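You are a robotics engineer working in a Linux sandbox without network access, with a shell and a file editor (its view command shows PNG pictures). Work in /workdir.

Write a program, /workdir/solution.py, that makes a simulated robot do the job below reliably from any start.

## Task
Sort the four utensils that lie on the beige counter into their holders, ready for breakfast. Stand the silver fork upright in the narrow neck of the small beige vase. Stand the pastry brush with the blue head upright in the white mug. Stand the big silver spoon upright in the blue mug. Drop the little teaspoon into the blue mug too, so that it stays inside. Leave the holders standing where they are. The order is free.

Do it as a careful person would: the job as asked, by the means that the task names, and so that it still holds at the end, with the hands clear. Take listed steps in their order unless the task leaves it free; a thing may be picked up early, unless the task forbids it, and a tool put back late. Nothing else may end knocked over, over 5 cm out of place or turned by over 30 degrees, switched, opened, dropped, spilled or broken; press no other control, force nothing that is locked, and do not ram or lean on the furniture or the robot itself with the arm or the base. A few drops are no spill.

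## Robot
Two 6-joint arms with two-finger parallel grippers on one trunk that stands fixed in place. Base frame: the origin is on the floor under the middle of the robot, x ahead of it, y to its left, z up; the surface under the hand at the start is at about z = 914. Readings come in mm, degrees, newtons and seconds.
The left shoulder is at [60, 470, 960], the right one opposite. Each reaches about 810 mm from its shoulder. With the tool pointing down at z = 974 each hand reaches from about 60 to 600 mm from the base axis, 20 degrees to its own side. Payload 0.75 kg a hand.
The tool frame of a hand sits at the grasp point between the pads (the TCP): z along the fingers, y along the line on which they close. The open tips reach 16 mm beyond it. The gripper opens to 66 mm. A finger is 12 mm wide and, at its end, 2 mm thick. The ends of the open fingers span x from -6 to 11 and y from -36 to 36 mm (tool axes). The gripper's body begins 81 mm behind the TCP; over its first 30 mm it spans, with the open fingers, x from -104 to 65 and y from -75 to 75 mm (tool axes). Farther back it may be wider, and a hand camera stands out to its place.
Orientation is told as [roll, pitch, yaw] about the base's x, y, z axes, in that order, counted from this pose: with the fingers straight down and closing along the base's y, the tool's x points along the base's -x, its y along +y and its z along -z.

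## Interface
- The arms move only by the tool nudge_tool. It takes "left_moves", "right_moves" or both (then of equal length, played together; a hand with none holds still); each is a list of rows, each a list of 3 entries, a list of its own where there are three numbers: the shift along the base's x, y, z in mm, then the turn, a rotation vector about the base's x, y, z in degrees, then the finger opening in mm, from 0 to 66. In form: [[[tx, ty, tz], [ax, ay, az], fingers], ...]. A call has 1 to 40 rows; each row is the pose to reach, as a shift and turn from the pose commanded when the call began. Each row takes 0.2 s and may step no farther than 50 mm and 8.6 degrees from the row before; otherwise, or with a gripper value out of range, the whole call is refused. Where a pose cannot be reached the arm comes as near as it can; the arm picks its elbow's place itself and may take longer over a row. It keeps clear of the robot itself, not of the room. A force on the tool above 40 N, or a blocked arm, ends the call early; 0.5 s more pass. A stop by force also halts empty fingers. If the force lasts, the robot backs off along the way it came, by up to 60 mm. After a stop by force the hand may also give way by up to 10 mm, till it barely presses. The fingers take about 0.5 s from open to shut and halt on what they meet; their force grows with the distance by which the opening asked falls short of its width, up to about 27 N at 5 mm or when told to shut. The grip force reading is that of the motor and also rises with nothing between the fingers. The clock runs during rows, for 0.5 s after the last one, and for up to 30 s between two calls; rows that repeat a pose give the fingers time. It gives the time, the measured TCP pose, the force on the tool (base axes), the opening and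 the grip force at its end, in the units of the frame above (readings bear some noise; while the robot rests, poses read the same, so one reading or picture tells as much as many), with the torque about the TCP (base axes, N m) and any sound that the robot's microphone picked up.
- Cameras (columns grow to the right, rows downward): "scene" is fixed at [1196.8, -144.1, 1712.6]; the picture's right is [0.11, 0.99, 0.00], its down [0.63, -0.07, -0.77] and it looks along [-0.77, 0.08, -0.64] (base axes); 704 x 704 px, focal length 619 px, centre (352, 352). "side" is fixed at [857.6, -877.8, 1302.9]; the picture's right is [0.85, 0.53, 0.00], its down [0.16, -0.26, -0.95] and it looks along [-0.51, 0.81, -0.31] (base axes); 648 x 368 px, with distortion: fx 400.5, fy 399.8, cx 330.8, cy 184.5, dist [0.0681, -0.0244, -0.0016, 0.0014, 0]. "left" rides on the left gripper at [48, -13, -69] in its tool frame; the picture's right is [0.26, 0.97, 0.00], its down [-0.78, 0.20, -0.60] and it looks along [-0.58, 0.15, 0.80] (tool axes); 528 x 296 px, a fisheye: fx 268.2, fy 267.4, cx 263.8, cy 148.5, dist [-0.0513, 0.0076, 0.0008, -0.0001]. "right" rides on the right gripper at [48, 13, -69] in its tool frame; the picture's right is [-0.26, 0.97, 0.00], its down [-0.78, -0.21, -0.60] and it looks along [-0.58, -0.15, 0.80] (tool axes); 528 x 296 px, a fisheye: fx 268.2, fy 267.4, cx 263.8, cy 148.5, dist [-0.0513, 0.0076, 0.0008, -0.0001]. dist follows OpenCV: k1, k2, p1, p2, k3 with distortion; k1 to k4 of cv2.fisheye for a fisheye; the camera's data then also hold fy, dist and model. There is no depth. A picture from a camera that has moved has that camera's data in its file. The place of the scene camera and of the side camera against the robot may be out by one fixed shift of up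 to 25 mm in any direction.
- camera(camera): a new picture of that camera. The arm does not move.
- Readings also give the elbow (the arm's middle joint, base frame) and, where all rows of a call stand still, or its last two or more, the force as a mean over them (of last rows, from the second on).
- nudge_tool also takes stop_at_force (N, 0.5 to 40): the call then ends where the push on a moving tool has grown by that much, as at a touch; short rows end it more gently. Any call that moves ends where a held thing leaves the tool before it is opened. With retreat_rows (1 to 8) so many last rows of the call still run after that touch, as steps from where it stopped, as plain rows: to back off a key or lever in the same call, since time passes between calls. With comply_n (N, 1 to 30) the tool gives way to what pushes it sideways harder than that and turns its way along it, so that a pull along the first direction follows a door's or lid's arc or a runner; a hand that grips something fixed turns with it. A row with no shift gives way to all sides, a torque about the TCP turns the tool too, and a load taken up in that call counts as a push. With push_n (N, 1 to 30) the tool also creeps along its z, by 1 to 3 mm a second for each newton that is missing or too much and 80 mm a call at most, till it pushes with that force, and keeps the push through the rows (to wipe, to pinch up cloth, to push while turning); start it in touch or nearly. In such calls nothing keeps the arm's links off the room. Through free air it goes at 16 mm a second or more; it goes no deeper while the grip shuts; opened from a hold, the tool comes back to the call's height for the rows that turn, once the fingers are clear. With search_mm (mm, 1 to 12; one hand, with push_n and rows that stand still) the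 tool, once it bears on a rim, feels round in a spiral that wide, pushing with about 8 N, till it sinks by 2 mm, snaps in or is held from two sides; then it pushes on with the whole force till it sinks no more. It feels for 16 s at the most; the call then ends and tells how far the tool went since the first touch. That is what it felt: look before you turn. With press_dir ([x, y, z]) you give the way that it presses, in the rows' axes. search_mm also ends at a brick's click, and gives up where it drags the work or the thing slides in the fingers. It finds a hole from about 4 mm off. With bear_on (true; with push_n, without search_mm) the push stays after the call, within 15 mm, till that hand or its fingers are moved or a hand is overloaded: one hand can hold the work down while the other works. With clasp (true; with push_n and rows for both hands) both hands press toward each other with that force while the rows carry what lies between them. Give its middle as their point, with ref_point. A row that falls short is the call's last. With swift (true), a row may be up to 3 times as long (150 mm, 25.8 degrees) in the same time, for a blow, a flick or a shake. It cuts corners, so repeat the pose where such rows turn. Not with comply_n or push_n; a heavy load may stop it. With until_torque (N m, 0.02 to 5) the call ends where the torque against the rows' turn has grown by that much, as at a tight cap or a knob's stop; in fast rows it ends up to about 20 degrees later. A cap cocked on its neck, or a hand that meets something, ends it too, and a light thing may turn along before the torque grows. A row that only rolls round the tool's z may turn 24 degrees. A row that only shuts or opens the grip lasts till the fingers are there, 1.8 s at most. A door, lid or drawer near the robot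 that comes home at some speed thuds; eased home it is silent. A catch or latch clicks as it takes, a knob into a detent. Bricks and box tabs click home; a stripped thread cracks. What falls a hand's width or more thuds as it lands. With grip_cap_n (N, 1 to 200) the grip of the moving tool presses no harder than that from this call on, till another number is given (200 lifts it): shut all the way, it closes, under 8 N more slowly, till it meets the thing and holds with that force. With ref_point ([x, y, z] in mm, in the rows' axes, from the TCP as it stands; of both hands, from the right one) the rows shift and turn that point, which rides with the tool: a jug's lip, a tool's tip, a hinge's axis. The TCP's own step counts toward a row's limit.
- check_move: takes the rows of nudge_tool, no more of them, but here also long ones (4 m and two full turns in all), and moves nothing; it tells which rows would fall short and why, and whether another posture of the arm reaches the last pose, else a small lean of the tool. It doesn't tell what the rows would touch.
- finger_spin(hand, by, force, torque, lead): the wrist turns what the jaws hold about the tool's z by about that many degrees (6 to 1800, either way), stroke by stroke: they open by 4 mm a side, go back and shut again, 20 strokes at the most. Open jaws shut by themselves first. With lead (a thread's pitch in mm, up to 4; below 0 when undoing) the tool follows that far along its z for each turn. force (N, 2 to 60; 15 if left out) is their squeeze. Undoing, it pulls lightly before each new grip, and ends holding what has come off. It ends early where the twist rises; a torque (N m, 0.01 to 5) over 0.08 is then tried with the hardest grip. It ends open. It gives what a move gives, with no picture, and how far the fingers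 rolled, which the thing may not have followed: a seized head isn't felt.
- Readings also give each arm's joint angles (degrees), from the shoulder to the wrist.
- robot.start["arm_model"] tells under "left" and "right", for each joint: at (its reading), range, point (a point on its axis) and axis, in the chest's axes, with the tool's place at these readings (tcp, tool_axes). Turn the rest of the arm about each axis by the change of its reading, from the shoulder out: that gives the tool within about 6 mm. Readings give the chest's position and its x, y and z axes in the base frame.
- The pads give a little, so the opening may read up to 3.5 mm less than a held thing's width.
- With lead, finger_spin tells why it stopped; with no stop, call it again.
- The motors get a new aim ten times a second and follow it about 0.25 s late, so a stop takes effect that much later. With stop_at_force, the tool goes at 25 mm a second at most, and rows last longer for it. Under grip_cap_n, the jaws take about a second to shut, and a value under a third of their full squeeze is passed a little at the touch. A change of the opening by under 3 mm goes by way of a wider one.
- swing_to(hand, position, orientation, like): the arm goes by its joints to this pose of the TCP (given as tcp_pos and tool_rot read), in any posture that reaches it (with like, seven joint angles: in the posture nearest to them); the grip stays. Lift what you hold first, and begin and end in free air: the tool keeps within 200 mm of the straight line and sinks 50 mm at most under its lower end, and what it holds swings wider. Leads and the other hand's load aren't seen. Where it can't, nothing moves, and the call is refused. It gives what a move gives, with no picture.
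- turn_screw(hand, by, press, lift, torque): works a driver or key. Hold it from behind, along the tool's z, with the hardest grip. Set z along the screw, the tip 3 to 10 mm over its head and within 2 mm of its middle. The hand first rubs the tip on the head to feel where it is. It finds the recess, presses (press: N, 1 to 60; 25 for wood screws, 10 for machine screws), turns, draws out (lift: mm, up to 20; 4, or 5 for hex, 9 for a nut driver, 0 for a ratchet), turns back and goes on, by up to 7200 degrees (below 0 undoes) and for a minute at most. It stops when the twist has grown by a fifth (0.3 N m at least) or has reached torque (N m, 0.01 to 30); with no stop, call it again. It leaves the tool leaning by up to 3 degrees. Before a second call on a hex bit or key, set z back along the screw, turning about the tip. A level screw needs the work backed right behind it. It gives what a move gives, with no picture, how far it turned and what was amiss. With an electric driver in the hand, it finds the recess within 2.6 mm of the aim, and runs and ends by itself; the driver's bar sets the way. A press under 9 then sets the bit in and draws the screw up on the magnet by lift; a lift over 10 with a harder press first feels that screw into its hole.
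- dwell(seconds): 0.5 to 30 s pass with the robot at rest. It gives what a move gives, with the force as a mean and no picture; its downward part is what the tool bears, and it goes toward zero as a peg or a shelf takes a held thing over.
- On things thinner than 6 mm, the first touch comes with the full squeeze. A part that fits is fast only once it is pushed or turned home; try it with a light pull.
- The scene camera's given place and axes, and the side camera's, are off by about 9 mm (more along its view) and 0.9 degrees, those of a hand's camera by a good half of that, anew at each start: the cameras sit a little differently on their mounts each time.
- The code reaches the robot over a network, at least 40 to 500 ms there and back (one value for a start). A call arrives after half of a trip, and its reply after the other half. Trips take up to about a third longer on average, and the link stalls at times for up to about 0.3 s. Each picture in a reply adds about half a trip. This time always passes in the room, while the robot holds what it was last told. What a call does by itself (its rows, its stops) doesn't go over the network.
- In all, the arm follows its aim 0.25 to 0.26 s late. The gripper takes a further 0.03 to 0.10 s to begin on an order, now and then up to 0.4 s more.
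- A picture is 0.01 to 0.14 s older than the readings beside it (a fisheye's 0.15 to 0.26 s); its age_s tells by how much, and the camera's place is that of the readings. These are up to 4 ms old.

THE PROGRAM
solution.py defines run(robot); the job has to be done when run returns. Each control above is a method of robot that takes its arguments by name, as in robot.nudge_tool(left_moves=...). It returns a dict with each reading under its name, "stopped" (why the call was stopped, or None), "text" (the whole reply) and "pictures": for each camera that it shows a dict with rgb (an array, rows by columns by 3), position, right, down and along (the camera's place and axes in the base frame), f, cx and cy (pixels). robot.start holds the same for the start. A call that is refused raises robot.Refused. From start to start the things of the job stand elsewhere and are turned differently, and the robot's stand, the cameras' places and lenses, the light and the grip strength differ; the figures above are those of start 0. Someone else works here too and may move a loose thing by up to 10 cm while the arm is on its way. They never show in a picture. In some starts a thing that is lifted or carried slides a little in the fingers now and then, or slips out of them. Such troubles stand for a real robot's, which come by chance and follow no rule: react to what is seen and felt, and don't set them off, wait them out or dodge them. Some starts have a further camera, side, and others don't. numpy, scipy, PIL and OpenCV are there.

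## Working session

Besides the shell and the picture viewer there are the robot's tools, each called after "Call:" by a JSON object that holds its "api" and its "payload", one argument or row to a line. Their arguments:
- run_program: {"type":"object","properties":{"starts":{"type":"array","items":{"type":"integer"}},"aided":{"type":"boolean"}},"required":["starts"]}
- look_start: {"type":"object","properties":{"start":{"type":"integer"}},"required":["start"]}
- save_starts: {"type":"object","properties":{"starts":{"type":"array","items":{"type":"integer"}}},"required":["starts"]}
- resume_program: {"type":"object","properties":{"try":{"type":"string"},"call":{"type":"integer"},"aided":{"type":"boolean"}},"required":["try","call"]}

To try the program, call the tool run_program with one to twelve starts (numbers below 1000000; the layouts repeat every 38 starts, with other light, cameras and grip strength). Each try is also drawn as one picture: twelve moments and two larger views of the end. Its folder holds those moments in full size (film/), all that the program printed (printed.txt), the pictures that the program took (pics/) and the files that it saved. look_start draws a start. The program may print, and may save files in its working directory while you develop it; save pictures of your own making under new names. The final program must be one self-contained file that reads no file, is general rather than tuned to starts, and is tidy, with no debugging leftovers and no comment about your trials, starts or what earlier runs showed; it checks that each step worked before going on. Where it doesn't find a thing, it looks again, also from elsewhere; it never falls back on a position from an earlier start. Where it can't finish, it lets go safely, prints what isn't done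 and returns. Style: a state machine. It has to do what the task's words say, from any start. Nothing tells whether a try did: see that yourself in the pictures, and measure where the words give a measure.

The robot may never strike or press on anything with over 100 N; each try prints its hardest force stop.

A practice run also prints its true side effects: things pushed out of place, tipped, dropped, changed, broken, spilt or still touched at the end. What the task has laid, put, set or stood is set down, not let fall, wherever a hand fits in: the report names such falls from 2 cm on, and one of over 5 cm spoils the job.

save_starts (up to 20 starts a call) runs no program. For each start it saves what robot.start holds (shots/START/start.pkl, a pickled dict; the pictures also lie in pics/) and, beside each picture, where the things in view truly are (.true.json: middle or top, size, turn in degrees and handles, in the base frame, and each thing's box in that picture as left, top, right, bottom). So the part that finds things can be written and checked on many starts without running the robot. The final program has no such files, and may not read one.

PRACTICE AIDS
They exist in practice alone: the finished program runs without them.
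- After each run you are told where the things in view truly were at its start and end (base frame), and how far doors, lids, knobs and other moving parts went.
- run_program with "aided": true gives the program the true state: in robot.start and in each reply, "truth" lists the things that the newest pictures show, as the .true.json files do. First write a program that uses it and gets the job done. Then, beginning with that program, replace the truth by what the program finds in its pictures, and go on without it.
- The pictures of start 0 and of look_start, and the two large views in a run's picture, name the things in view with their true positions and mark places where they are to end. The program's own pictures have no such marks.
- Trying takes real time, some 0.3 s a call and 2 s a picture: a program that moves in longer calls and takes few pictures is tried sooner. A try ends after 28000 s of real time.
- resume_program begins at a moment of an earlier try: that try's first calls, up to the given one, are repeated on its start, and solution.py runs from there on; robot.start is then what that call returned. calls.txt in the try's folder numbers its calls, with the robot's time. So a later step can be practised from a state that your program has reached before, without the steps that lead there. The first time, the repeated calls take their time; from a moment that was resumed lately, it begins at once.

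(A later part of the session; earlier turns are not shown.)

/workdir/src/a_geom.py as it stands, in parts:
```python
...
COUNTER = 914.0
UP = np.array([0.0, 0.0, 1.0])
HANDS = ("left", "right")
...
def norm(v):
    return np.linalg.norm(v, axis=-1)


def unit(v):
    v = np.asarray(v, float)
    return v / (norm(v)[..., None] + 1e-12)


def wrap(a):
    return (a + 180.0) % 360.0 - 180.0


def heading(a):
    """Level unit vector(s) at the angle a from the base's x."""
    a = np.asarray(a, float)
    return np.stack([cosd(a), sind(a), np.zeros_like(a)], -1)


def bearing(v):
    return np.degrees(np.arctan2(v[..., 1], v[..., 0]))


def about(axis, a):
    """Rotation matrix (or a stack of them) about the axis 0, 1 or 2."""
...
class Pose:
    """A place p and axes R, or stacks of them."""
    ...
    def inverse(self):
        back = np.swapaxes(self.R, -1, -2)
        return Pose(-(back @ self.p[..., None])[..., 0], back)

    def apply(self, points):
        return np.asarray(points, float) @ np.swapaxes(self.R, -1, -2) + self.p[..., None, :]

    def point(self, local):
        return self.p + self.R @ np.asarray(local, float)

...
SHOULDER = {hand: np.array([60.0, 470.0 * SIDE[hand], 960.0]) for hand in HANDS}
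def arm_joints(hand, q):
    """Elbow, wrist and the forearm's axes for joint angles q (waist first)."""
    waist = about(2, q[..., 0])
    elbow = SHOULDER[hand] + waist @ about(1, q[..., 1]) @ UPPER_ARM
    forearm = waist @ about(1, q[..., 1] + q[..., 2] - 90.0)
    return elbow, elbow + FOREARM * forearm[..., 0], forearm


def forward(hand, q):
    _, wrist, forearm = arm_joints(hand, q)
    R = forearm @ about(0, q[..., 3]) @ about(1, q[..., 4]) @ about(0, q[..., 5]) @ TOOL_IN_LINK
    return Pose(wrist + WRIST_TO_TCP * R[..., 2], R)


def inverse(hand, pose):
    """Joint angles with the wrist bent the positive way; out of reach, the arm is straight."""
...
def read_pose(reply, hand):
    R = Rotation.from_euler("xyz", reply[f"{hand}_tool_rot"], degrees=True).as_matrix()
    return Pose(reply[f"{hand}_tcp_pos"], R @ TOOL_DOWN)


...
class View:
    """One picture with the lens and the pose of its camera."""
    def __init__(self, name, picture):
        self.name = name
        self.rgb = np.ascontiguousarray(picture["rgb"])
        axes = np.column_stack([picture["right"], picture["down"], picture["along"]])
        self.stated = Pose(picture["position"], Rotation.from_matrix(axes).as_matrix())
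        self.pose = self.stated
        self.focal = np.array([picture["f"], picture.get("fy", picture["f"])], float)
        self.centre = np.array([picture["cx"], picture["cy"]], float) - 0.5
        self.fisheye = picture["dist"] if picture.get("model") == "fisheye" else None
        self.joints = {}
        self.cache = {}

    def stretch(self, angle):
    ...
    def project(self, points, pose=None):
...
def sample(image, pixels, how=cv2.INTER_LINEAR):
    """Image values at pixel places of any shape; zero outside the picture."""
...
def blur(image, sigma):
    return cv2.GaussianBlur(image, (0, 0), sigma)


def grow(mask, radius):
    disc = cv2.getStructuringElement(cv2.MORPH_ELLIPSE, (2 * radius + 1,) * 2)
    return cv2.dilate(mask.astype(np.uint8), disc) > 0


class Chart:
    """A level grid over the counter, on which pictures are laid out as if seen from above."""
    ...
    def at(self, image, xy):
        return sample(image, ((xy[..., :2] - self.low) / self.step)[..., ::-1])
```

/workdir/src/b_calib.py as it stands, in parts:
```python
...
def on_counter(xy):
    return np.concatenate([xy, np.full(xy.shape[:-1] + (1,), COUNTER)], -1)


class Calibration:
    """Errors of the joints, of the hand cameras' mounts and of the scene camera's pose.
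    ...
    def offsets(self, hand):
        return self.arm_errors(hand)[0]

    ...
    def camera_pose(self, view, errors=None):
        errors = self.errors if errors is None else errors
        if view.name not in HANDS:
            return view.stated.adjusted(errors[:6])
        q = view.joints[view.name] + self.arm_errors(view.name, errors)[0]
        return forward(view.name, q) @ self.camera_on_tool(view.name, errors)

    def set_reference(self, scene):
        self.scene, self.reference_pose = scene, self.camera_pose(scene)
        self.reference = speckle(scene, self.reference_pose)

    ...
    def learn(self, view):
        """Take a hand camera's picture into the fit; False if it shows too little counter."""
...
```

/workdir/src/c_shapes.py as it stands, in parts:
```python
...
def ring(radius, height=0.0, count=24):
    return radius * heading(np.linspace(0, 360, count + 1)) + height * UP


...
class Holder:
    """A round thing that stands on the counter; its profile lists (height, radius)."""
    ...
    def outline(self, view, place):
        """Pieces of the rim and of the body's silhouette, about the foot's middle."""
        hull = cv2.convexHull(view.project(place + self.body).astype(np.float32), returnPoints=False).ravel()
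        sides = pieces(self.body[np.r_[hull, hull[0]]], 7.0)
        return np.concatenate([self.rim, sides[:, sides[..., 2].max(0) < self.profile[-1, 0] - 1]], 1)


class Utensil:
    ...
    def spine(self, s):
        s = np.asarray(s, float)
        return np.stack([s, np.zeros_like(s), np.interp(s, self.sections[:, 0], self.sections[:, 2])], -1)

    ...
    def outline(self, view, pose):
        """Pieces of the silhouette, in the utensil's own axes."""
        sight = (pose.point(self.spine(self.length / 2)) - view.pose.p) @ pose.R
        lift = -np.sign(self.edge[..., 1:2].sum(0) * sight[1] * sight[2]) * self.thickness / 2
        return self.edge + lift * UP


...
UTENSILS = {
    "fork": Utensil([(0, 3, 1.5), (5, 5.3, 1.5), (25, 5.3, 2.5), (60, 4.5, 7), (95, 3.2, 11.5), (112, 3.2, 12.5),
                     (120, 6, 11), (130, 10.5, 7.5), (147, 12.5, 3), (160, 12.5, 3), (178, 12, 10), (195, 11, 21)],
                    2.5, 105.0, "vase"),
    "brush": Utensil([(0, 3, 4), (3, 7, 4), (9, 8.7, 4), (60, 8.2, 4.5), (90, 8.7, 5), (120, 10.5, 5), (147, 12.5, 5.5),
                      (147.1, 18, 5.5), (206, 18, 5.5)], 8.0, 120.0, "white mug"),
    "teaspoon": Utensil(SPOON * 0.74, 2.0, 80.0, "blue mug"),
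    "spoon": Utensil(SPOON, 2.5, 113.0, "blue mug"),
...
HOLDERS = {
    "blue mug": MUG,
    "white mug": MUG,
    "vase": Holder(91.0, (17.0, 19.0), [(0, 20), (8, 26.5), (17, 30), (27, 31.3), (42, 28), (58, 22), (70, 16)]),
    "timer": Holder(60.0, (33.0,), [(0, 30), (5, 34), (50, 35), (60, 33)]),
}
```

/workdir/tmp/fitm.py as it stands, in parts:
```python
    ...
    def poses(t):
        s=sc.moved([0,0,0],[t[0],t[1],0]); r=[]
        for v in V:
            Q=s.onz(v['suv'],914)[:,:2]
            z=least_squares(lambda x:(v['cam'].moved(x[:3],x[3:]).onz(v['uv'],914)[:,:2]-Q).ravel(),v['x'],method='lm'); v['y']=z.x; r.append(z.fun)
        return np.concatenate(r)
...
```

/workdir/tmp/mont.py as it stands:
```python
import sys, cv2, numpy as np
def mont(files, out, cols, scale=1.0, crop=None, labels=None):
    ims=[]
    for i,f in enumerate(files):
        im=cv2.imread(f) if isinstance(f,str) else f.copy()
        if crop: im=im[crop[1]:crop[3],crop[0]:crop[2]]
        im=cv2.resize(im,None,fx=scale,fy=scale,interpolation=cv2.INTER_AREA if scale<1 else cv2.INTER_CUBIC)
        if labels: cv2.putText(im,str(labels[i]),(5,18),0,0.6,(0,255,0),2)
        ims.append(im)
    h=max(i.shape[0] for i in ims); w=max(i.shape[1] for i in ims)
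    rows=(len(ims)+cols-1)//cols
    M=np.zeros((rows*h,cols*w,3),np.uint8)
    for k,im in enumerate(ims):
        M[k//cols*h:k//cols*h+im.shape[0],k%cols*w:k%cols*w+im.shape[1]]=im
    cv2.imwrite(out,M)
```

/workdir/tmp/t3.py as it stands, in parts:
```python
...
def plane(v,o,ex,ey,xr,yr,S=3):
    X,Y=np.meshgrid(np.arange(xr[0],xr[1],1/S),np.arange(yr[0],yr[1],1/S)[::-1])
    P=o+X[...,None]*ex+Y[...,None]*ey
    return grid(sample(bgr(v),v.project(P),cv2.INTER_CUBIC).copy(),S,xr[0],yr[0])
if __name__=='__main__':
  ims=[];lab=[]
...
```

View /workdir/tmp/m1.png

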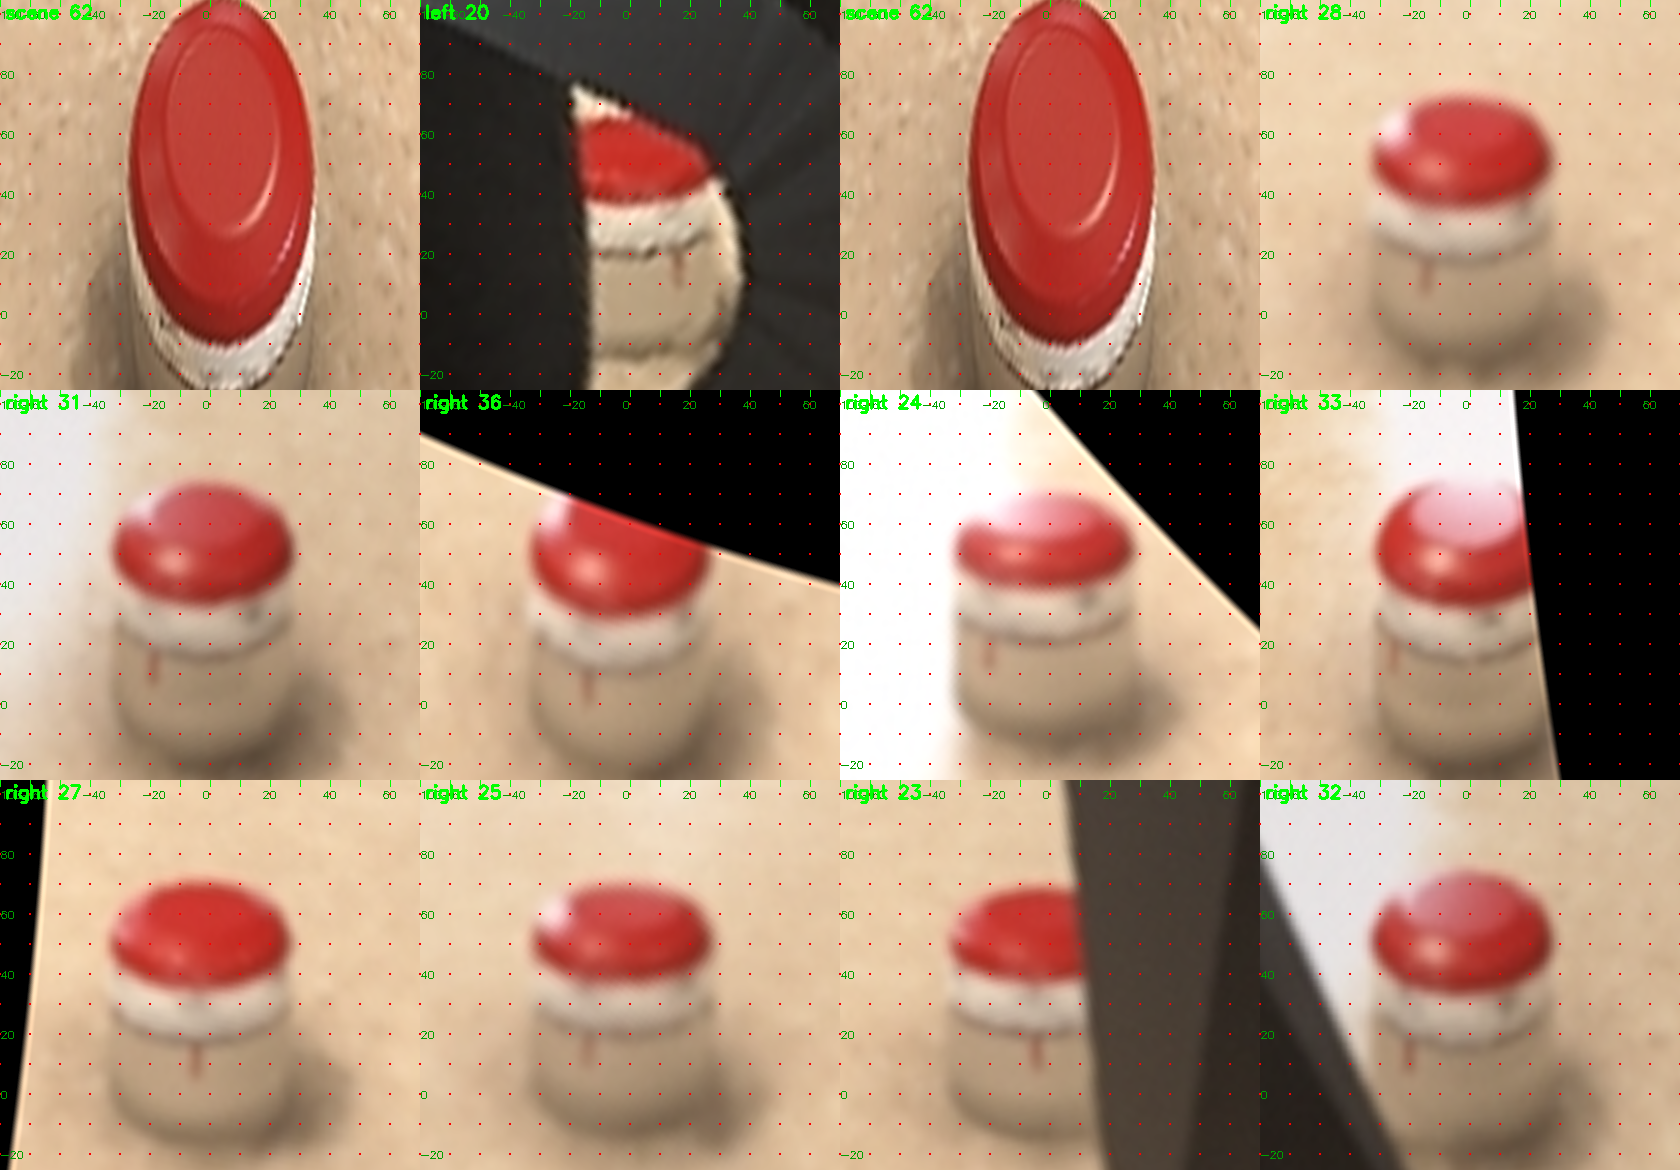

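```bash
cd /workdir; python - <<'E'
s=open('/workdir/src/c_shapes.py').read()
s=s.replace('Holder(60.0, (33.0,), [(0, 30), (5, 34), (50, 35), (60, 33)])','Holder(50.0, (30.0,), [(0, 27), (5, 30), (50, 30)])')
s+='''
# The robot as balls (x, y, z, radius) in the tool's axes; a finger's y counts from its pad.
FINGER = np.array([(0, 1, 12, 4)] + [(side * x, y, z, radius) for side in (-1, 1) for x, y, z, radius in
                                     [(4, 3, 2, 5), (8, 6, -12, 7), (12, 9, -30, 10), (17, 12, -55, 14)]], float)
PALM = np.array([(x, y, -93, 16) for x in (-9, 9) for y in range(-62, 63, 31)]
                + [(55, 0, -85, 21), (36, 0, -97, 14), (-100, 0, -118, 28), (-78, 0, -130, 28), (-45, 0, -125, 24),
                   (0, 0, -128, 38), (0, 0, -165, 42), (0, 0, -200, 42)], float)
LINK_STEPS = np.linspace(0.0, 0.85, 6)[:, None]


def hand_balls(opening):
    finger = FINGER + [0, opening / 2, 0, 0]
    return np.concatenate([finger, finger * [1, -1, 1, 1], PALM])


def placed(pose, balls):
    centres = pose.apply(balls[:, :3])
    return np.concatenate([centres, np.broadcast_to(balls[:, 3:], centres.shape[:-1] + (1,))], -1)


def arm_balls(hand, q):
    elbow, wrist, _ = arm_joints(hand, q)
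    elbow, wrist = elbow[..., None, :], wrist[..., None, :]
    centres = np.concatenate([elbow + LINK_STEPS * (wrist - elbow), elbow + LINK_STEPS[1:] * (SHOULDER[hand] - elbow)], -2)
    return np.concatenate([centres, np.full(centres.shape[:-1] + (1,), 38.0)], -1)


def robot_balls(hand, q, balls_on_tool):
    return np.concatenate([placed(forward(hand, q), balls_on_tool), arm_balls(hand, q)], -2)
'''
open('/workdir/src/c_shapes.py','w').write(s)
s=open('/workdir/src/a_geom.py').read()
s=s.replace('''        self.joints = {}
        self.cache = {}
''','''        self.joints = None
        self.robot = np.zeros((0, 4))
        self.cache = {}
''')
open('/workdir/src/a_geom.py','w').write(s)
s=open('/workdir/src/b_calib.py').read()
s=s.replace("view.joints[view.name] +","view.joints +")
open('/workdir/src/b_calib.py','w').write(s)
E
cat > src/d_sight.py <<'E'


# --------------------------------------------------------------------- sight

LIGHT_AND_TINT = np.float32([[0.33, -1.0], [0.34, 0.0], [0.33, 1.0]])
CHANCE = 0.15
STEPS = np.array(list(itertools.product(np.linspace(-1, 1, 5), repeat=3)))


def edge_field(rgb, sigma, mask=None):
    """Doubled direction of the picture's edges; about 1 long on a clear edge of any contrast."""
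    layers = blur(np.log(rgb.astype(np.float32) + 25) @ LIGHT_AND_TINT, sigma)
    slope = cv2.Scharr(layers, -1, 1, 0) + 1j * cv2.Scharr(layers, -1, 0, 1)
    doubled, power = (slope ** 2).sum(2), (abs(slope) ** 2).sum(2)
    grain = np.median(power if mask is None else power[mask])
    doubled = doubled / (blur(power, 2.5 * sigma) + 6 * grain + 1e-6)
    return np.dstack([doubled.real, doubled.imag]).astype(np.float32)


def own_fingers(view):
    light = view.rgb.max(2)
    dark = (light < 0.45 * np.percentile(light, 90)) & (view.rgb[..., 2] < 1.35 * view.rgb[..., 0] + 8.0)
    dark = grow(~grow(~dark, 4), 4)
    _, parts = cv2.connectedComponents(dark.astype(np.uint8))
    return grow(np.isin(parts, parts[-1]) & dark, 4)


def cover(view, solids):
    """How far each pixel sees before the robot or one of the convex solids is in the way."""
    if "cover" not in view.cache:
        depth = np.full(view.rgb.shape[:2], 1e4, np.float32)
        far = norm(view.robot[:, :3] - view.pose.p)
        for k in np.argsort(-far):
            if (view.robot[k, :3] - view.pose.p) @ view.pose.R[:, 2] > 0.3 * far[k]:
                radius = (view.robot[k, 3] + 3) / far[k] * view.focal[0] + 2
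                cv2.circle(depth, view.project(view.robot[k, :3]).astype(int).tolist(), int(radius), float(far[k]), -1)
        if view.name in HANDS:
            depth[own_fingers(view)] = 0
        depth[:3] = depth[-3:] = depth[:, :3] = depth[:, -3:] = 0
        view.cache["cover"] = depth
    depth = view.cache["cover"].copy()
    for solid in solids:
        if ((solid - view.pose.p) @ view.pose.R[:, 2]).min() > 0:
            patch = np.zeros(depth.shape, np.uint8)
            cv2.fillConvexPoly(patch, cv2.convexHull(view.project(solid).round().astype(np.int32)), 1)
            patch = grow(patch, 2)
            depth[patch] = np.minimum(depth[patch], norm(solid.mean(0) - view.pose.p))
    return depth


def is_blue(rgb):
    return rgb[..., 2] > 1.15 * rgb[..., 0] + 4.0


def is_red(rgb):
    return (rgb[..., 0] > 1.7 * rgb[..., 1]) & (rgb[..., 2] > 0.6 * rgb[..., 1])


class Evidence:
    """What some views tell about a thing that is near the given pose."""

    def __init__(self, views, outline, pose, solids=()):
        self.parts = []
        for view in views:
            ends = outline(view, pose)
            middles = pose.apply(ends.mean(0))
            far = norm(middles.mean(0) - view.pose.p)
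            free = (cover(view, solids) > norm(middles - view.pose.p).max()).astype(np.float32)
            if sample(free, view.project(middles)).mean() > 0.1:
                self.parts.append((view, ends, free, far / view.focal[0]))

    def measure(self, poses, slack):
        """For each pose: how well edges run along its outline, and how much of that is in sight."""
        agreement = seen = np.zeros(len(poses.p))
        for view, ends, free, pixel in self.parts:
            sigma = max(0.7, round(slack / pixel * 2) / 2)
            if sigma not in view.cache:
                view.cache[sigma] = edge_field(view.rgb, sigma)
            first, last = view.project(poses.apply(ends[0])), view.project(poses.apply(ends[1]))
            u, v = np.moveaxis(unit(last - first), -1, 0)
            edges, shown = sample(view.cache[sigma], (first + last) / 2), sample(free, (first + last) / 2)
            along = np.tanh(edges[..., 0] * (v * v - u * u) - edges[..., 1] * 2 * u * v)
            weight = 1.5 / (0.3 + pixel)
            agreement = agreement + weight * (along * shown).mean(1)
            seen = seen + weight * shown.mean(1)
        return agreement, seen

    def best(self, pose_of, trials, slack):
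        agreement, seen = self.measure(pose_of(trials), slack)
        return trials[np.argmax(agreement - CHANCE * seen)]

    def climb(self, pose_of, start, spans):
        """Refines up to three parameters; gives them, the match's quality and the amount of sight."""
        steps = np.unique(STEPS[:, :len(spans)], axis=0) * spans
        for scale, slack in ((1.0, 2.5), (0.5, 1.5), (0.25, 1.0), (0.1, 1.0)):
            start = self.best(pose_of, start + scale * steps, slack)
        agreement, seen = self.measure(pose_of(start[None]), 1.0)
        return start, agreement[0] / (seen[0] + 0.1), seen[0]

    def share(self, test, points):
        """The part of these points' sightings whose colour passes the test."""
        passed = seen = 1e-6
        for view, _, free, _ in self.parts:
            pixels = view.project(points(view))
            shown = sample(free, pixels)
            passed, seen = passed + shown @ test(sample(view.rgb, pixels)), seen + shown.sum()
        return passed / (seen + 1e-3)


def level_edges(views, chart, height, solids):
    """The edges of all views, laid together on a level plane."""
    points, total, weights = chart.points(COUNTER + height), 0.0, 0.0
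    for view in views:
        pixels, far = view.project(points), norm(points - view.pose.p)
        shown = sample(cover(view, solids), pixels, cv2.INTER_NEAREST) > far
        if shown.sum() > 500:
            steep = (view.pose.p[2] - points[..., 2]) / far
            weight = (shown * steep ** 2 / (0.5 + far / view.focal[0]))[..., None].astype(np.float32)
            total = total + weight * np.tanh(edge_field(sample(view.rgb, pixels), 0.8, shown))
            weights = weights + weight
    return np.zeros(chart.shape + (2,), np.float32) + total / (weights + 0.1)


def likely_places(edges, chart, ends, yaws, allowed, count):
    """The best (x, y, yaw) at which an outline meets the level edges."""
    size = int(abs(ends[..., :2]).max() * 1.1 / chart.step) + 6
    scores = []
    for yaw in yaws:
        first, last = ends @ about(2, yaw).T
        a, b, _ = unit(last - first).T
        kernel = np.zeros((2 * size + 1, 2 * size + 1, 2), np.float32)
        i, j = np.round((first + last)[:, :2].T / 2 / chart.step).astype(int) + size
        np.add.at(kernel, (i, j), np.c_[a * a - b * b, -2 * a * b])
        kernel = blur(kernel, 0.8 if len(yaws) > 1 else 0.5)
        scores.append(sum(cv2.filter2D(edges[..., k], -1, kernel[..., k], borderType=cv2.BORDER_CONSTANT) for k in (0, 1)))
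    scores, places = np.array(scores) * allowed, []
    for _ in range(count):
        k, i, j = np.unravel_index(scores.argmax(), scores.shape)
        places.append(np.array([*chart.xy[i, j], yaws[k]]))
        alike = abs(wrap(yaws - yaws[k])) < 30
        scores[alike] *= norm(chart.xy - chart.xy[i, j]) > 25
    return places


@dataclass
class Sighting:
    pose: Pose
    quality: float
    seen: float


def standing_at(xy):
    return Pose(on_counter(xy), np.broadcast_to(np.eye(3), xy.shape[:-1] + (3, 3)))


def fit_holder(name, views, xy, solids):
    shape = HOLDERS[name]
    evidence = Evidence(views, lambda view, pose: shape.outline(view, pose.p), standing_at(xy), solids)
    xy, quality, seen = evidence.climb(standing_at, xy, [6.0, 6.0])
    place = on_counter(xy)

    def wall(view):
        facing = heading(bearing(view.pose.p - place) + np.linspace(-50, 50, 5))
        return place + np.concatenate([shape.radius * facing + height * UP for height in (25, 45, 65)])

    if name == "timer":
        quality *= min(1.0, 2 * evidence.share(is_red, lambda view: place + ring(20, 58, 8)))
    else:
        blue = min(1.0, 3 * evidence.share(is_blue, wall))
        quality *= blue if name == "blue mug" else 1 - blue
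    return Sighting(standing_at(xy), quality, seen)


def lying_at(shape, flipped):
    """Poses of a utensil on the counter from (x, y, yaw) of its middle."""
    rest = Pose([-shape.length / 2, 0, 0], np.eye(3))
    if flipped:
        slope = ((shape.sections[:, 2] - shape.sections[0, 2])[1:] / shape.sections[1:, 0]).max()
        rest = Pose(rest.p + 2 * shape.sections[0, 2] * UP, about(1, -np.degrees(np.arctan(slope))) @ about(0, 180.0))
    return lambda place: Pose(on_counter(place[..., :2]), about(2, place[..., 2])) @ rest


def fit_lying(name, views, place, solids, flipped=False):
    shape = UTENSILS[name]
    lying = lying_at(shape, flipped)
    evidence = Evidence(views, shape.outline, lying(place), solids)
    axes = about(2, place[2])

    def pose_of(change):
        return lying(place + change @ axes.T)

    change, quality, seen = evidence.climb(pose_of, np.zeros(3), [12.0, 6.0, 4.0])
    pose = pose_of(change)
    head = pose.apply(shape.spine(shape.length * np.linspace(0.77, 0.95, 8)))
    blue = min(1.0, 2 * evidence.share(is_blue, lambda view: head))
    return Sighting(pose, quality * (0.5 + 0.5 * blue if name == "brush" else 1 - 0.3 * blue), seen)


def counter_edge(scene):
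    """The counter's front edge as (slope, offset) of x over y."""
    chart = Chart(4.0, (150.0, -560.0), (700.0, 560.0))
    rgb = sample(scene.rgb, scene.project(chart.points())).astype(np.float32)
    usual = np.median(rgb[-50:][rgb[-50:].max(2) > 0], axis=0)
    pale = (rgb > 0.62 * usual).all(2)
    begins = pale[5:-5] & pale[10:] & ~pale[4:-6] & ~pale[2:-8] & (rgb[:-10].max(2) > 0)
    x, y = chart.xy[5:-5][begins].T
    lines = np.array(list(itertools.product(np.arange(-0.4, 0.4, 0.01), np.arange(200.0, 500.0, 3.0))))
    return lines[(abs(lines[:, :1] * y + lines[:, 1:] - x) < 4).sum(1).argmax()]
E
cat > tmp/lib.py <<'E'
import glob, pickle, sys, json, time, os
sys.path.insert(0,'/workdir/tmp')
for _f in sorted(glob.glob('/workdir/src/[a-z]_*.py')): exec(compile(open(_f).read(),_f,'exec'))
from mont import mont
np.set_printoptions(suppress=True,linewidth=200,precision=2)
def things(T):
    o={}; mugs=sorted([t for t in T if t['name']=='mug'],key=lambda t:t['centre'][1])
    for t in T:
        if 'size' not in t: continue
        d=heading(t['yaw']); c=np.array(t['centre']); n=t['name']
        if n=='mug': n='white mug' if t is mugs[0] else 'blue mug'; c=c-18.3*d
        o[{'small vase':'vase','pastry brush':'brush'}.get(n,n)]=dict(c=c,d=d,yaw=t['yaw'],size=t['size'],raw=t)
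    return o
def make_views(L,cal):
    views=[]; last=L[0][2]
    for n,k,r in L:
        if 'right_tcp_pos' in r: last=r
        for name,p in r.get('pictures',{}).items():
            if name=='side': continue
            v=View(name,p); v.q={h:inverse(h,read_pose(last,h)) for h in HANDS}; v.truth=r.get('truth'); v.grip={h:last[h+'_grip_width'] for h in HANDS}
            if name in HANDS: v.joints=v.q[name]=inverse(name,v.stated@cal.mount[name].inverse())
            views.append(v)
    return views
def settle(cal,views):
    for v in views:
        v.pose=cal.camera_pose(v); v.cache={}
        v.robot=np.concatenate([robot_balls(h,v.q[h]+cal.offsets(h),hand_balls(v.grip[h])) for h in HANDS if h!=v.name])
def cached(run):
    if isinstance(run,int):
        start=pickle.load(open(f'/workdir/shots/{run}/start.pkl','rb')); L=[('start',{},start)]
        start['truth']=json.load(open(f'/workdir/shots/{run}/pics/000_scene.true.json'))['things']
    else: L=pickle.load(open(f'/workdir/runs/{run}/log.pkl','rb')); start=L[0][2]
    cal=Calibration(start); views=make_views(L,cal); f=f'/workdir/tmp/cal_{run}.pkl'
    cal.scene=[v for v in views if v.name=='scene'][0]
    if not os.path.exists(f):
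        cal.set_reference(cal.scene)
        for v in views:
            if v.name in HANDS: cal.learn(v)
        pickle.dump((cal.errors,None),open(f,'wb'))
    cal.errors=pickle.load(open(f,'rb'))[0]; settle(cal,views)
    return cal,views,start
def bgr(v): return np.ascontiguousarray(v.rgb[...,::-1])
def draw(im,v,pts,col=(0,255,0),S=1):
    for u in v.project(pts.reshape(-1,3)): 
        if abs(u).max()<3000: cv2.circle(im,(int((u[0]+.5)*S),int((u[1]+.5)*S)),1,col,-1)
E
cat > tmp/t8.py <<'E'
from lib import *
def detect(views,verbose=True):
    scene=views[0]; e=counter_edge(scene); chart=Chart(2.0)
    ok=chart.xy[...,0]>e[0]*chart.xy[...,1]+e[1]+15
    found={}; t=time.time()
    for name,shape in HOLDERS.items():
        if name!='white mug':
            edges=level_edges(views,chart,shape.height,[])
            P=likely_places(edges,chart,shape.rim,np.zeros(1),ok,4)
        solids=[s.pose.p+HOLDERS[n].body for n,s in found.items()]
        S=[fit_holder(name,views,p[:2],solids) for p in P if all(norm(p[:2]-s.pose.p[:2])>45 for s in found.values())]
        S.sort(key=lambda s:-s.quality); found[name]=S[0]; S[0].next=S[1].quality if len(S)>1 else 0
    t1=time.time()
    solids=[s.pose.p+np.r_[HOLDERS[n].body,HOLDERS[n].rim[0]] for n,s in found.items()]
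    edges=level_edges(views,chart,8.0,solids)*ok[...,None]
    for name,shape in UTENSILS.items():
        P=likely_places(edges,chart,shape.edge-[shape.length/2,0,0],np.arange(0,360,6.),ok,5)
        S=[fit_lying(name,views,p,solids) for p in P]
        S.sort(key=lambda s:-s.quality); found[name]=S[0]; S[0].next=([s.quality for s in S if norm(s.pose.p-S[0].pose.p)>10]+[0])[0]
    return found,e,edges,(t1-t,time.time()-t1)
def report(found,O):
    out=[];E=[]
    for n,s in found.items():
        if n in O:
            c=s.pose.p if n in HOLDERS else s.pose.point([UTENSILS[n].length/2,0,0]); E.append((c-O[n]['c'])[:2])
    m=np.median(E,0)
    for n,s in found.items():
        if n not in O: out.append('%s %.2f/%.2f'%(n[:5],s.quality,s.next)); continue
        c=s.pose.p if n in HOLDERS else s.pose.point([UTENSILS[n].length/2,0,0]); d=norm((c-O[n]['c'])[:2]-m); a=0 if n in HOLDERS else wrap(bearing(s.pose.R[:,0])-O[n]['yaw'])
        out.append('%s %.2f/%.2f e%.0f,%.0f%s'%(n[:5],s.quality,s.next,d,a,' !!!' if d>15 or abs(a)>8 else ''))
    return 'shift %s '%m.round()+' | '.join(out)
if __name__=='__main__':
  for run in sys.argv[1:]:
    run=int(run) if run.isdigit() else run
    cal,views,start=cached(run); views.sort(key=lambda v:v.name!='scene')
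    if len(views)>3: views=views[:1]+[v for v in views if v.name in HANDS][::4]
    found,e,edges,t=detect(views)
    print(run,e,np.round(t,1),report(found,things(start['truth'])),flush=True)
    im=cv2.resize(bgr(views[0]),None,fx=2,fy=2,interpolation=cv2.INTER_CUBIC)
    for n,s in found.items():
        draw(im,views[0],s.pose.apply((HOLDERS[n].outline(views[0],s.pose.p) if n in HOLDERS else UTENSILS[n].outline(views[0],s.pose)).mean(0)),S=2)
    y=np.arange(-500,500,20.); draw(im,views[0],on_counter(np.c_[e[0]*y+e[1],y]),(255,0,255),2)
    cv2.imwrite(f'det_{run}.png',im); cv2.imwrite(f'edg_{run}.png',np.clip(norm(edges)*255,0,255).astype(np.uint8))
E
cd tmp; python t8.py 003_start0 003_start12
```

```text
003_start0 [ -0.01 269.  ] [ 6.5 22.3] shift [-1.  4.] blue  0.66/0.00 e1,0 | white 0.61/0.13 e1,0 | vase 0.51/0.12 e1,0 | timer 0.56/0.00 | fork 0.70/0.51 e2,0 | brush 0.73/0.19 e1,0 | teasp 0.61/0.52 e3,0 | spoon 0.71/0.49 e2,-0
003_start12 [ -0.01 323.  ] [ 6.7 20.1] shift [4. 6.] blue  0.60/0.01 e1,0 | white 0.54/0.17 e2,0 | vase 0.52/0.16 e2,0 | timer 0.59/0.00 | fork 0.62/0.47 e4,1 | brush 0.76/0.26 e2,1 | teasp 0.59/0.49 e4,2 | spoon 0.67/0.45 e1,1
```

```bash
cd /workdir/tmp; export OMP_NUM_THREADS=1 OPENBLAS_NUM_THREADS=1; (python t8.py 0 1 2 3 4 5 6 7 8 9 > o1.txt 2>&1 &) ; python t8.py 10 11 12 13 14 15 16 17 18 19 > o2.txt 2>&1; sleep 15; cat o1.txt o2.txt
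```

```text
0 [  0. 269.] [ 2.3 17.8] shift [ 1. -4.] blue  0.63/0.00 e3,0 | white 0.51/0.23 e2,0 | vase 0.46/0.20 e2,0 | timer 0.57/0.00 | fork 0.63/0.45 e1,-1 | brush 0.69/0.21 e1,-1 | teasp 0.51/0.49 e714,38 !!! | spoon 0.64/0.43 e5,-0
1 [  0. 269.] [ 2.2 12.2] shift [ 0. -2.] blue  0.67/0.00 e1,0 | white 0.58/0.15 e4,0 | vase 0.49/0.24 e2,0 | timer 0.51/0.02 | fork 0.44/0.43 e215,150 !!! | brush 0.74/0.61 e0,0 | teasp 0.56/0.51 e553,20 !!! | spoon 0.65/0.46 e3,-0
2 [  0. 374.] [ 2.  15.8] shift [ 5. -5.] blue  0.70/0.04 e1,0 | white 0.46/0.15 e3,0 | vase 0.57/0.22 e2,0 | timer 0.51/0.00 | fork 0.46/0.40 e600,-87 !!! | brush 0.70/0.21 e3,0 | teasp 0.54/0.50 e158,-81 !!! | spoon 0.68/0.38 e0,-1
3 [  0. 275.] [ 1.6 13.5] shift [5. 2.] blue  0.66/0.05 e0,0 | white 0.57/0.11 e1,0 | vase 0.47/0.21 e1,0 | timer 0.52/0.00 | fork 0.46/0.46 e154,-151 !!! | brush 0.74/0.52 e1,-1 | teasp 0.61/0.57 e541,54 !!! | spoon 0.52/0.49 e409,-77 !!!
4 [ -0.01 332.  ] [ 2.1 16.9] shift [9. 6.] blue  0.67/0.00 e2,0 | white 0.56/0.23 e2,0 | vase 0.45/0.22 e1,0 | timer 0.67/0.00 | fork 0.55/0.36 e470,18 !!! | brush 0.66/0.20 e2,1 | teasp 0.65/0.51 e3,2 | spoon 0.68/0.35 e1,1
5 [  0. 320.] [ 2.4 16.3] shift [-2.  3.] blue  0.62/0.00 e2,0 | white 0.60/0.19 e2,0 | vase 0.53/0.22 e0,0 | timer 0.54/0.01 | fork 0.42/0.35 e447,-44 !!! | brush 0.69/0.17 e2,-0 | teasp 0.65/0.48 e1,-0 | spoon 0.57/0.32 e2,0
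6 [  0. 269.] [ 2.4 13.7] shift [-2. -5.] blue  0.69/0.00 e0,0 | white 0.48/0.15 e1,0 | vase 0.43/0.16 e3,0 | timer 0.00/0.00 | fork 0.73/0.47 e2,0 | brush 0.70/0.20 e1,0 | teasp 0.78/0.57 e2,0 | spoon 0.68/0.50 e1,0
7 [  0. 269.] [ 1.8 12.8] shift [-1. -6.] blue  0.65/0.22 e0,0 | white 0.56/0.11 e1,0 | vase 0.59/0.24 e1,0 | timer 0.52/0.00 | fork 0.55/0.54 e2,0 | brush 0.72/0.23 e3,-0 | teasp 0.72/0.57 e1,0 | spoon 0.69/0.43 e1,-0
8 [  0. 317.] [ 1.6 12.5] shift [-6. -3.] blue  0.65/0.00 e2,0 | white 0.62/0.16 e0,0 | vase 0.46/0.18 e1,0 | timer 0.55/0.00 | fork 0.70/0.44 e2,-0 | brush 0.73/0.17 e0,0 | teasp 0.56/0.56 e491,64 !!! | spoon 0.62/0.53 e2,-0
9 [  0.02 221.  ] [ 2. 14.] shift [ 2. -8.] blue  0.56/0.00 e3,0 | white 0.55/0.17 e2,0 | vase 0.55/0.20 e2,0 | timer 0.56/0.00 | fork 0.51/0.49 e5,-1 | brush 0.73/0.30 e3,-1 | teasp 0.55/0.54 e543,-34 !!! | spoon 0.49/0.43 e361,-13 !!!
10 [  0. 272.] [ 2.4 17.2] shift [4. 0.] blue  0.65/0.00 e1,0 | white 0.56/0.19 e2,0 | vase 0.55/0.30 e1,0 | timer 0.63/0.02 | fork 0.59/0.40 e1,-0 | brush 0.71/0.24 e2,0 | teasp 0.51/0.47 e550,50 !!! | spoon 0.43/0.37 e427,76 !!!
11 [  0. 317.] [ 2.1 13.9] shift [-1.  4.] blue  0.66/0.00 e0,0 | white 0.56/0.17 e2,0 | vase 0.53/0.18 e1,0 | timer 0.52/0.00 | fork 0.64/0.37 e2,0 | brush 0.69/0.61 e1,0 | teasp 0.65/0.51 e2,-0 | spoon 0.58/0.48 e3,-1
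12 [  0. 329.] [ 2.1 14.4] shift [7. 8.] blue  0.66/0.07 e2,0 | white 0.55/0.25 e1,0 | vase 0.43/0.18 e1,0 | timer 0.68/0.19 | fork 0.57/0.54 e536,85 !!! | brush 0.70/0.24 e2,0 | teasp 0.62/0.51 e3,0 | spoon 0.72/0.39 e3,0
13 [  0. 263.] [ 1.6 13.2] shift [-5. -5.] blue  0.71/0.00 e0,0 | white 0.61/0.25 e1,0 | vase 0.50/0.14 e1,0 | timer 0.55/0.06 | fork 0.53/0.46 e4,-1 | brush 0.74/0.20 e0,0 | teasp 0.71/0.55 e0,1 | spoon 0.68/0.44 e1,0
14 [  0. 320.] [ 1.9 16. ] shift [-1.  2.] blue  0.67/0.07 e0,0 | white 0.59/0.22 e0,0 | vase 0.49/0.44 e141,0 !!! | timer 0.00/0.00 | fork 0.60/0.42 e2,0 | brush 0.68/0.20 e2,0 | teasp 0.68/0.51 e2,-0 | spoon 0.66/0.47 e3,0
15 [ -0.01 269.  ] [ 2.2 16.2] shift [-0. -2.] blue  0.71/0.04 e2,0 | white 0.63/0.13 e1,0 | vase 0.54/0.15 e1,0 | timer 0.49/0.00 | fork 0.63/0.52 e3,1 | brush 0.75/0.21 e1,0 | teasp 0.51/0.46 e172,-146 !!! | spoon 0.72/0.48 e2,0
16 [  0. 320.] [ 2.4 15. ] shift [ 5. -5.] blue  0.68/0.00 e1,0 | white 0.52/0.24 e3,0 | vase 0.57/0.38 e3,0 | timer 0.50/0.20 | fork 0.48/0.44 e501,21 !!! | brush 0.68/0.19 e4,0 | teasp 0.65/0.50 e5,0 | spoon 0.69/0.31 e2,-0
17 [  0. 272.] [ 1.5 13.2] shift [ 4. -1.] blue  0.58/0.00 e2,0 | white 0.51/0.22 e2,0 | vase 0.46/0.12 e2,0 | timer 0.66/0.00 | fork 0.60/0.45 e3,0 | brush 0.70/0.27 e1,0 | teasp 0.63/0.48 e2,-0 | spoon 0.63/0.49 e1,-0
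18 [  0.01 320.  ] [ 1.6 13.4] shift [-0. -2.] blue  0.66/0.00 e1,0 | white 0.55/0.21 e1,0 | vase 0.42/0.29 e2,0 | timer 0.58/0.02 | fork 0.51/0.43 e512,56 !!! | brush 0.67/0.22 e2,-1 | teasp 0.69/0.56 e2,-1 | spoon 0.68/0.46 e1,-0
19 [  0. 269.] [ 1.7 13.2] shift [-1.  1.] blue  0.70/0.00 e0,0 | white 0.56/0.26 e1,0 | vase 0.54/0.16 e3,0 | timer 0.58/0.00 | fork 0.61/0.33 e659,72 !!! | brush 0.73/0.26 e2,-0 | teasp 0.51/0.41 e179,-102 !!! | spoon 0.66/0.28 e2,1
```

```bash
cd /workdir/tmp; python -c "
from mont import mont
mont([f'edg_{i}.png' for i in (0,1,2,3,4,9,10,19)],'m1.png',2,1.0,labels=(0,1,2,3,4,9,10,19))
mont([f'det_{i}.png' for i in (3,9,10,14)],'m2.png',2,0.7,crop=(0,300,1408,1408),labels=(3,9,10,14))
"
```

```text
(no output)
```

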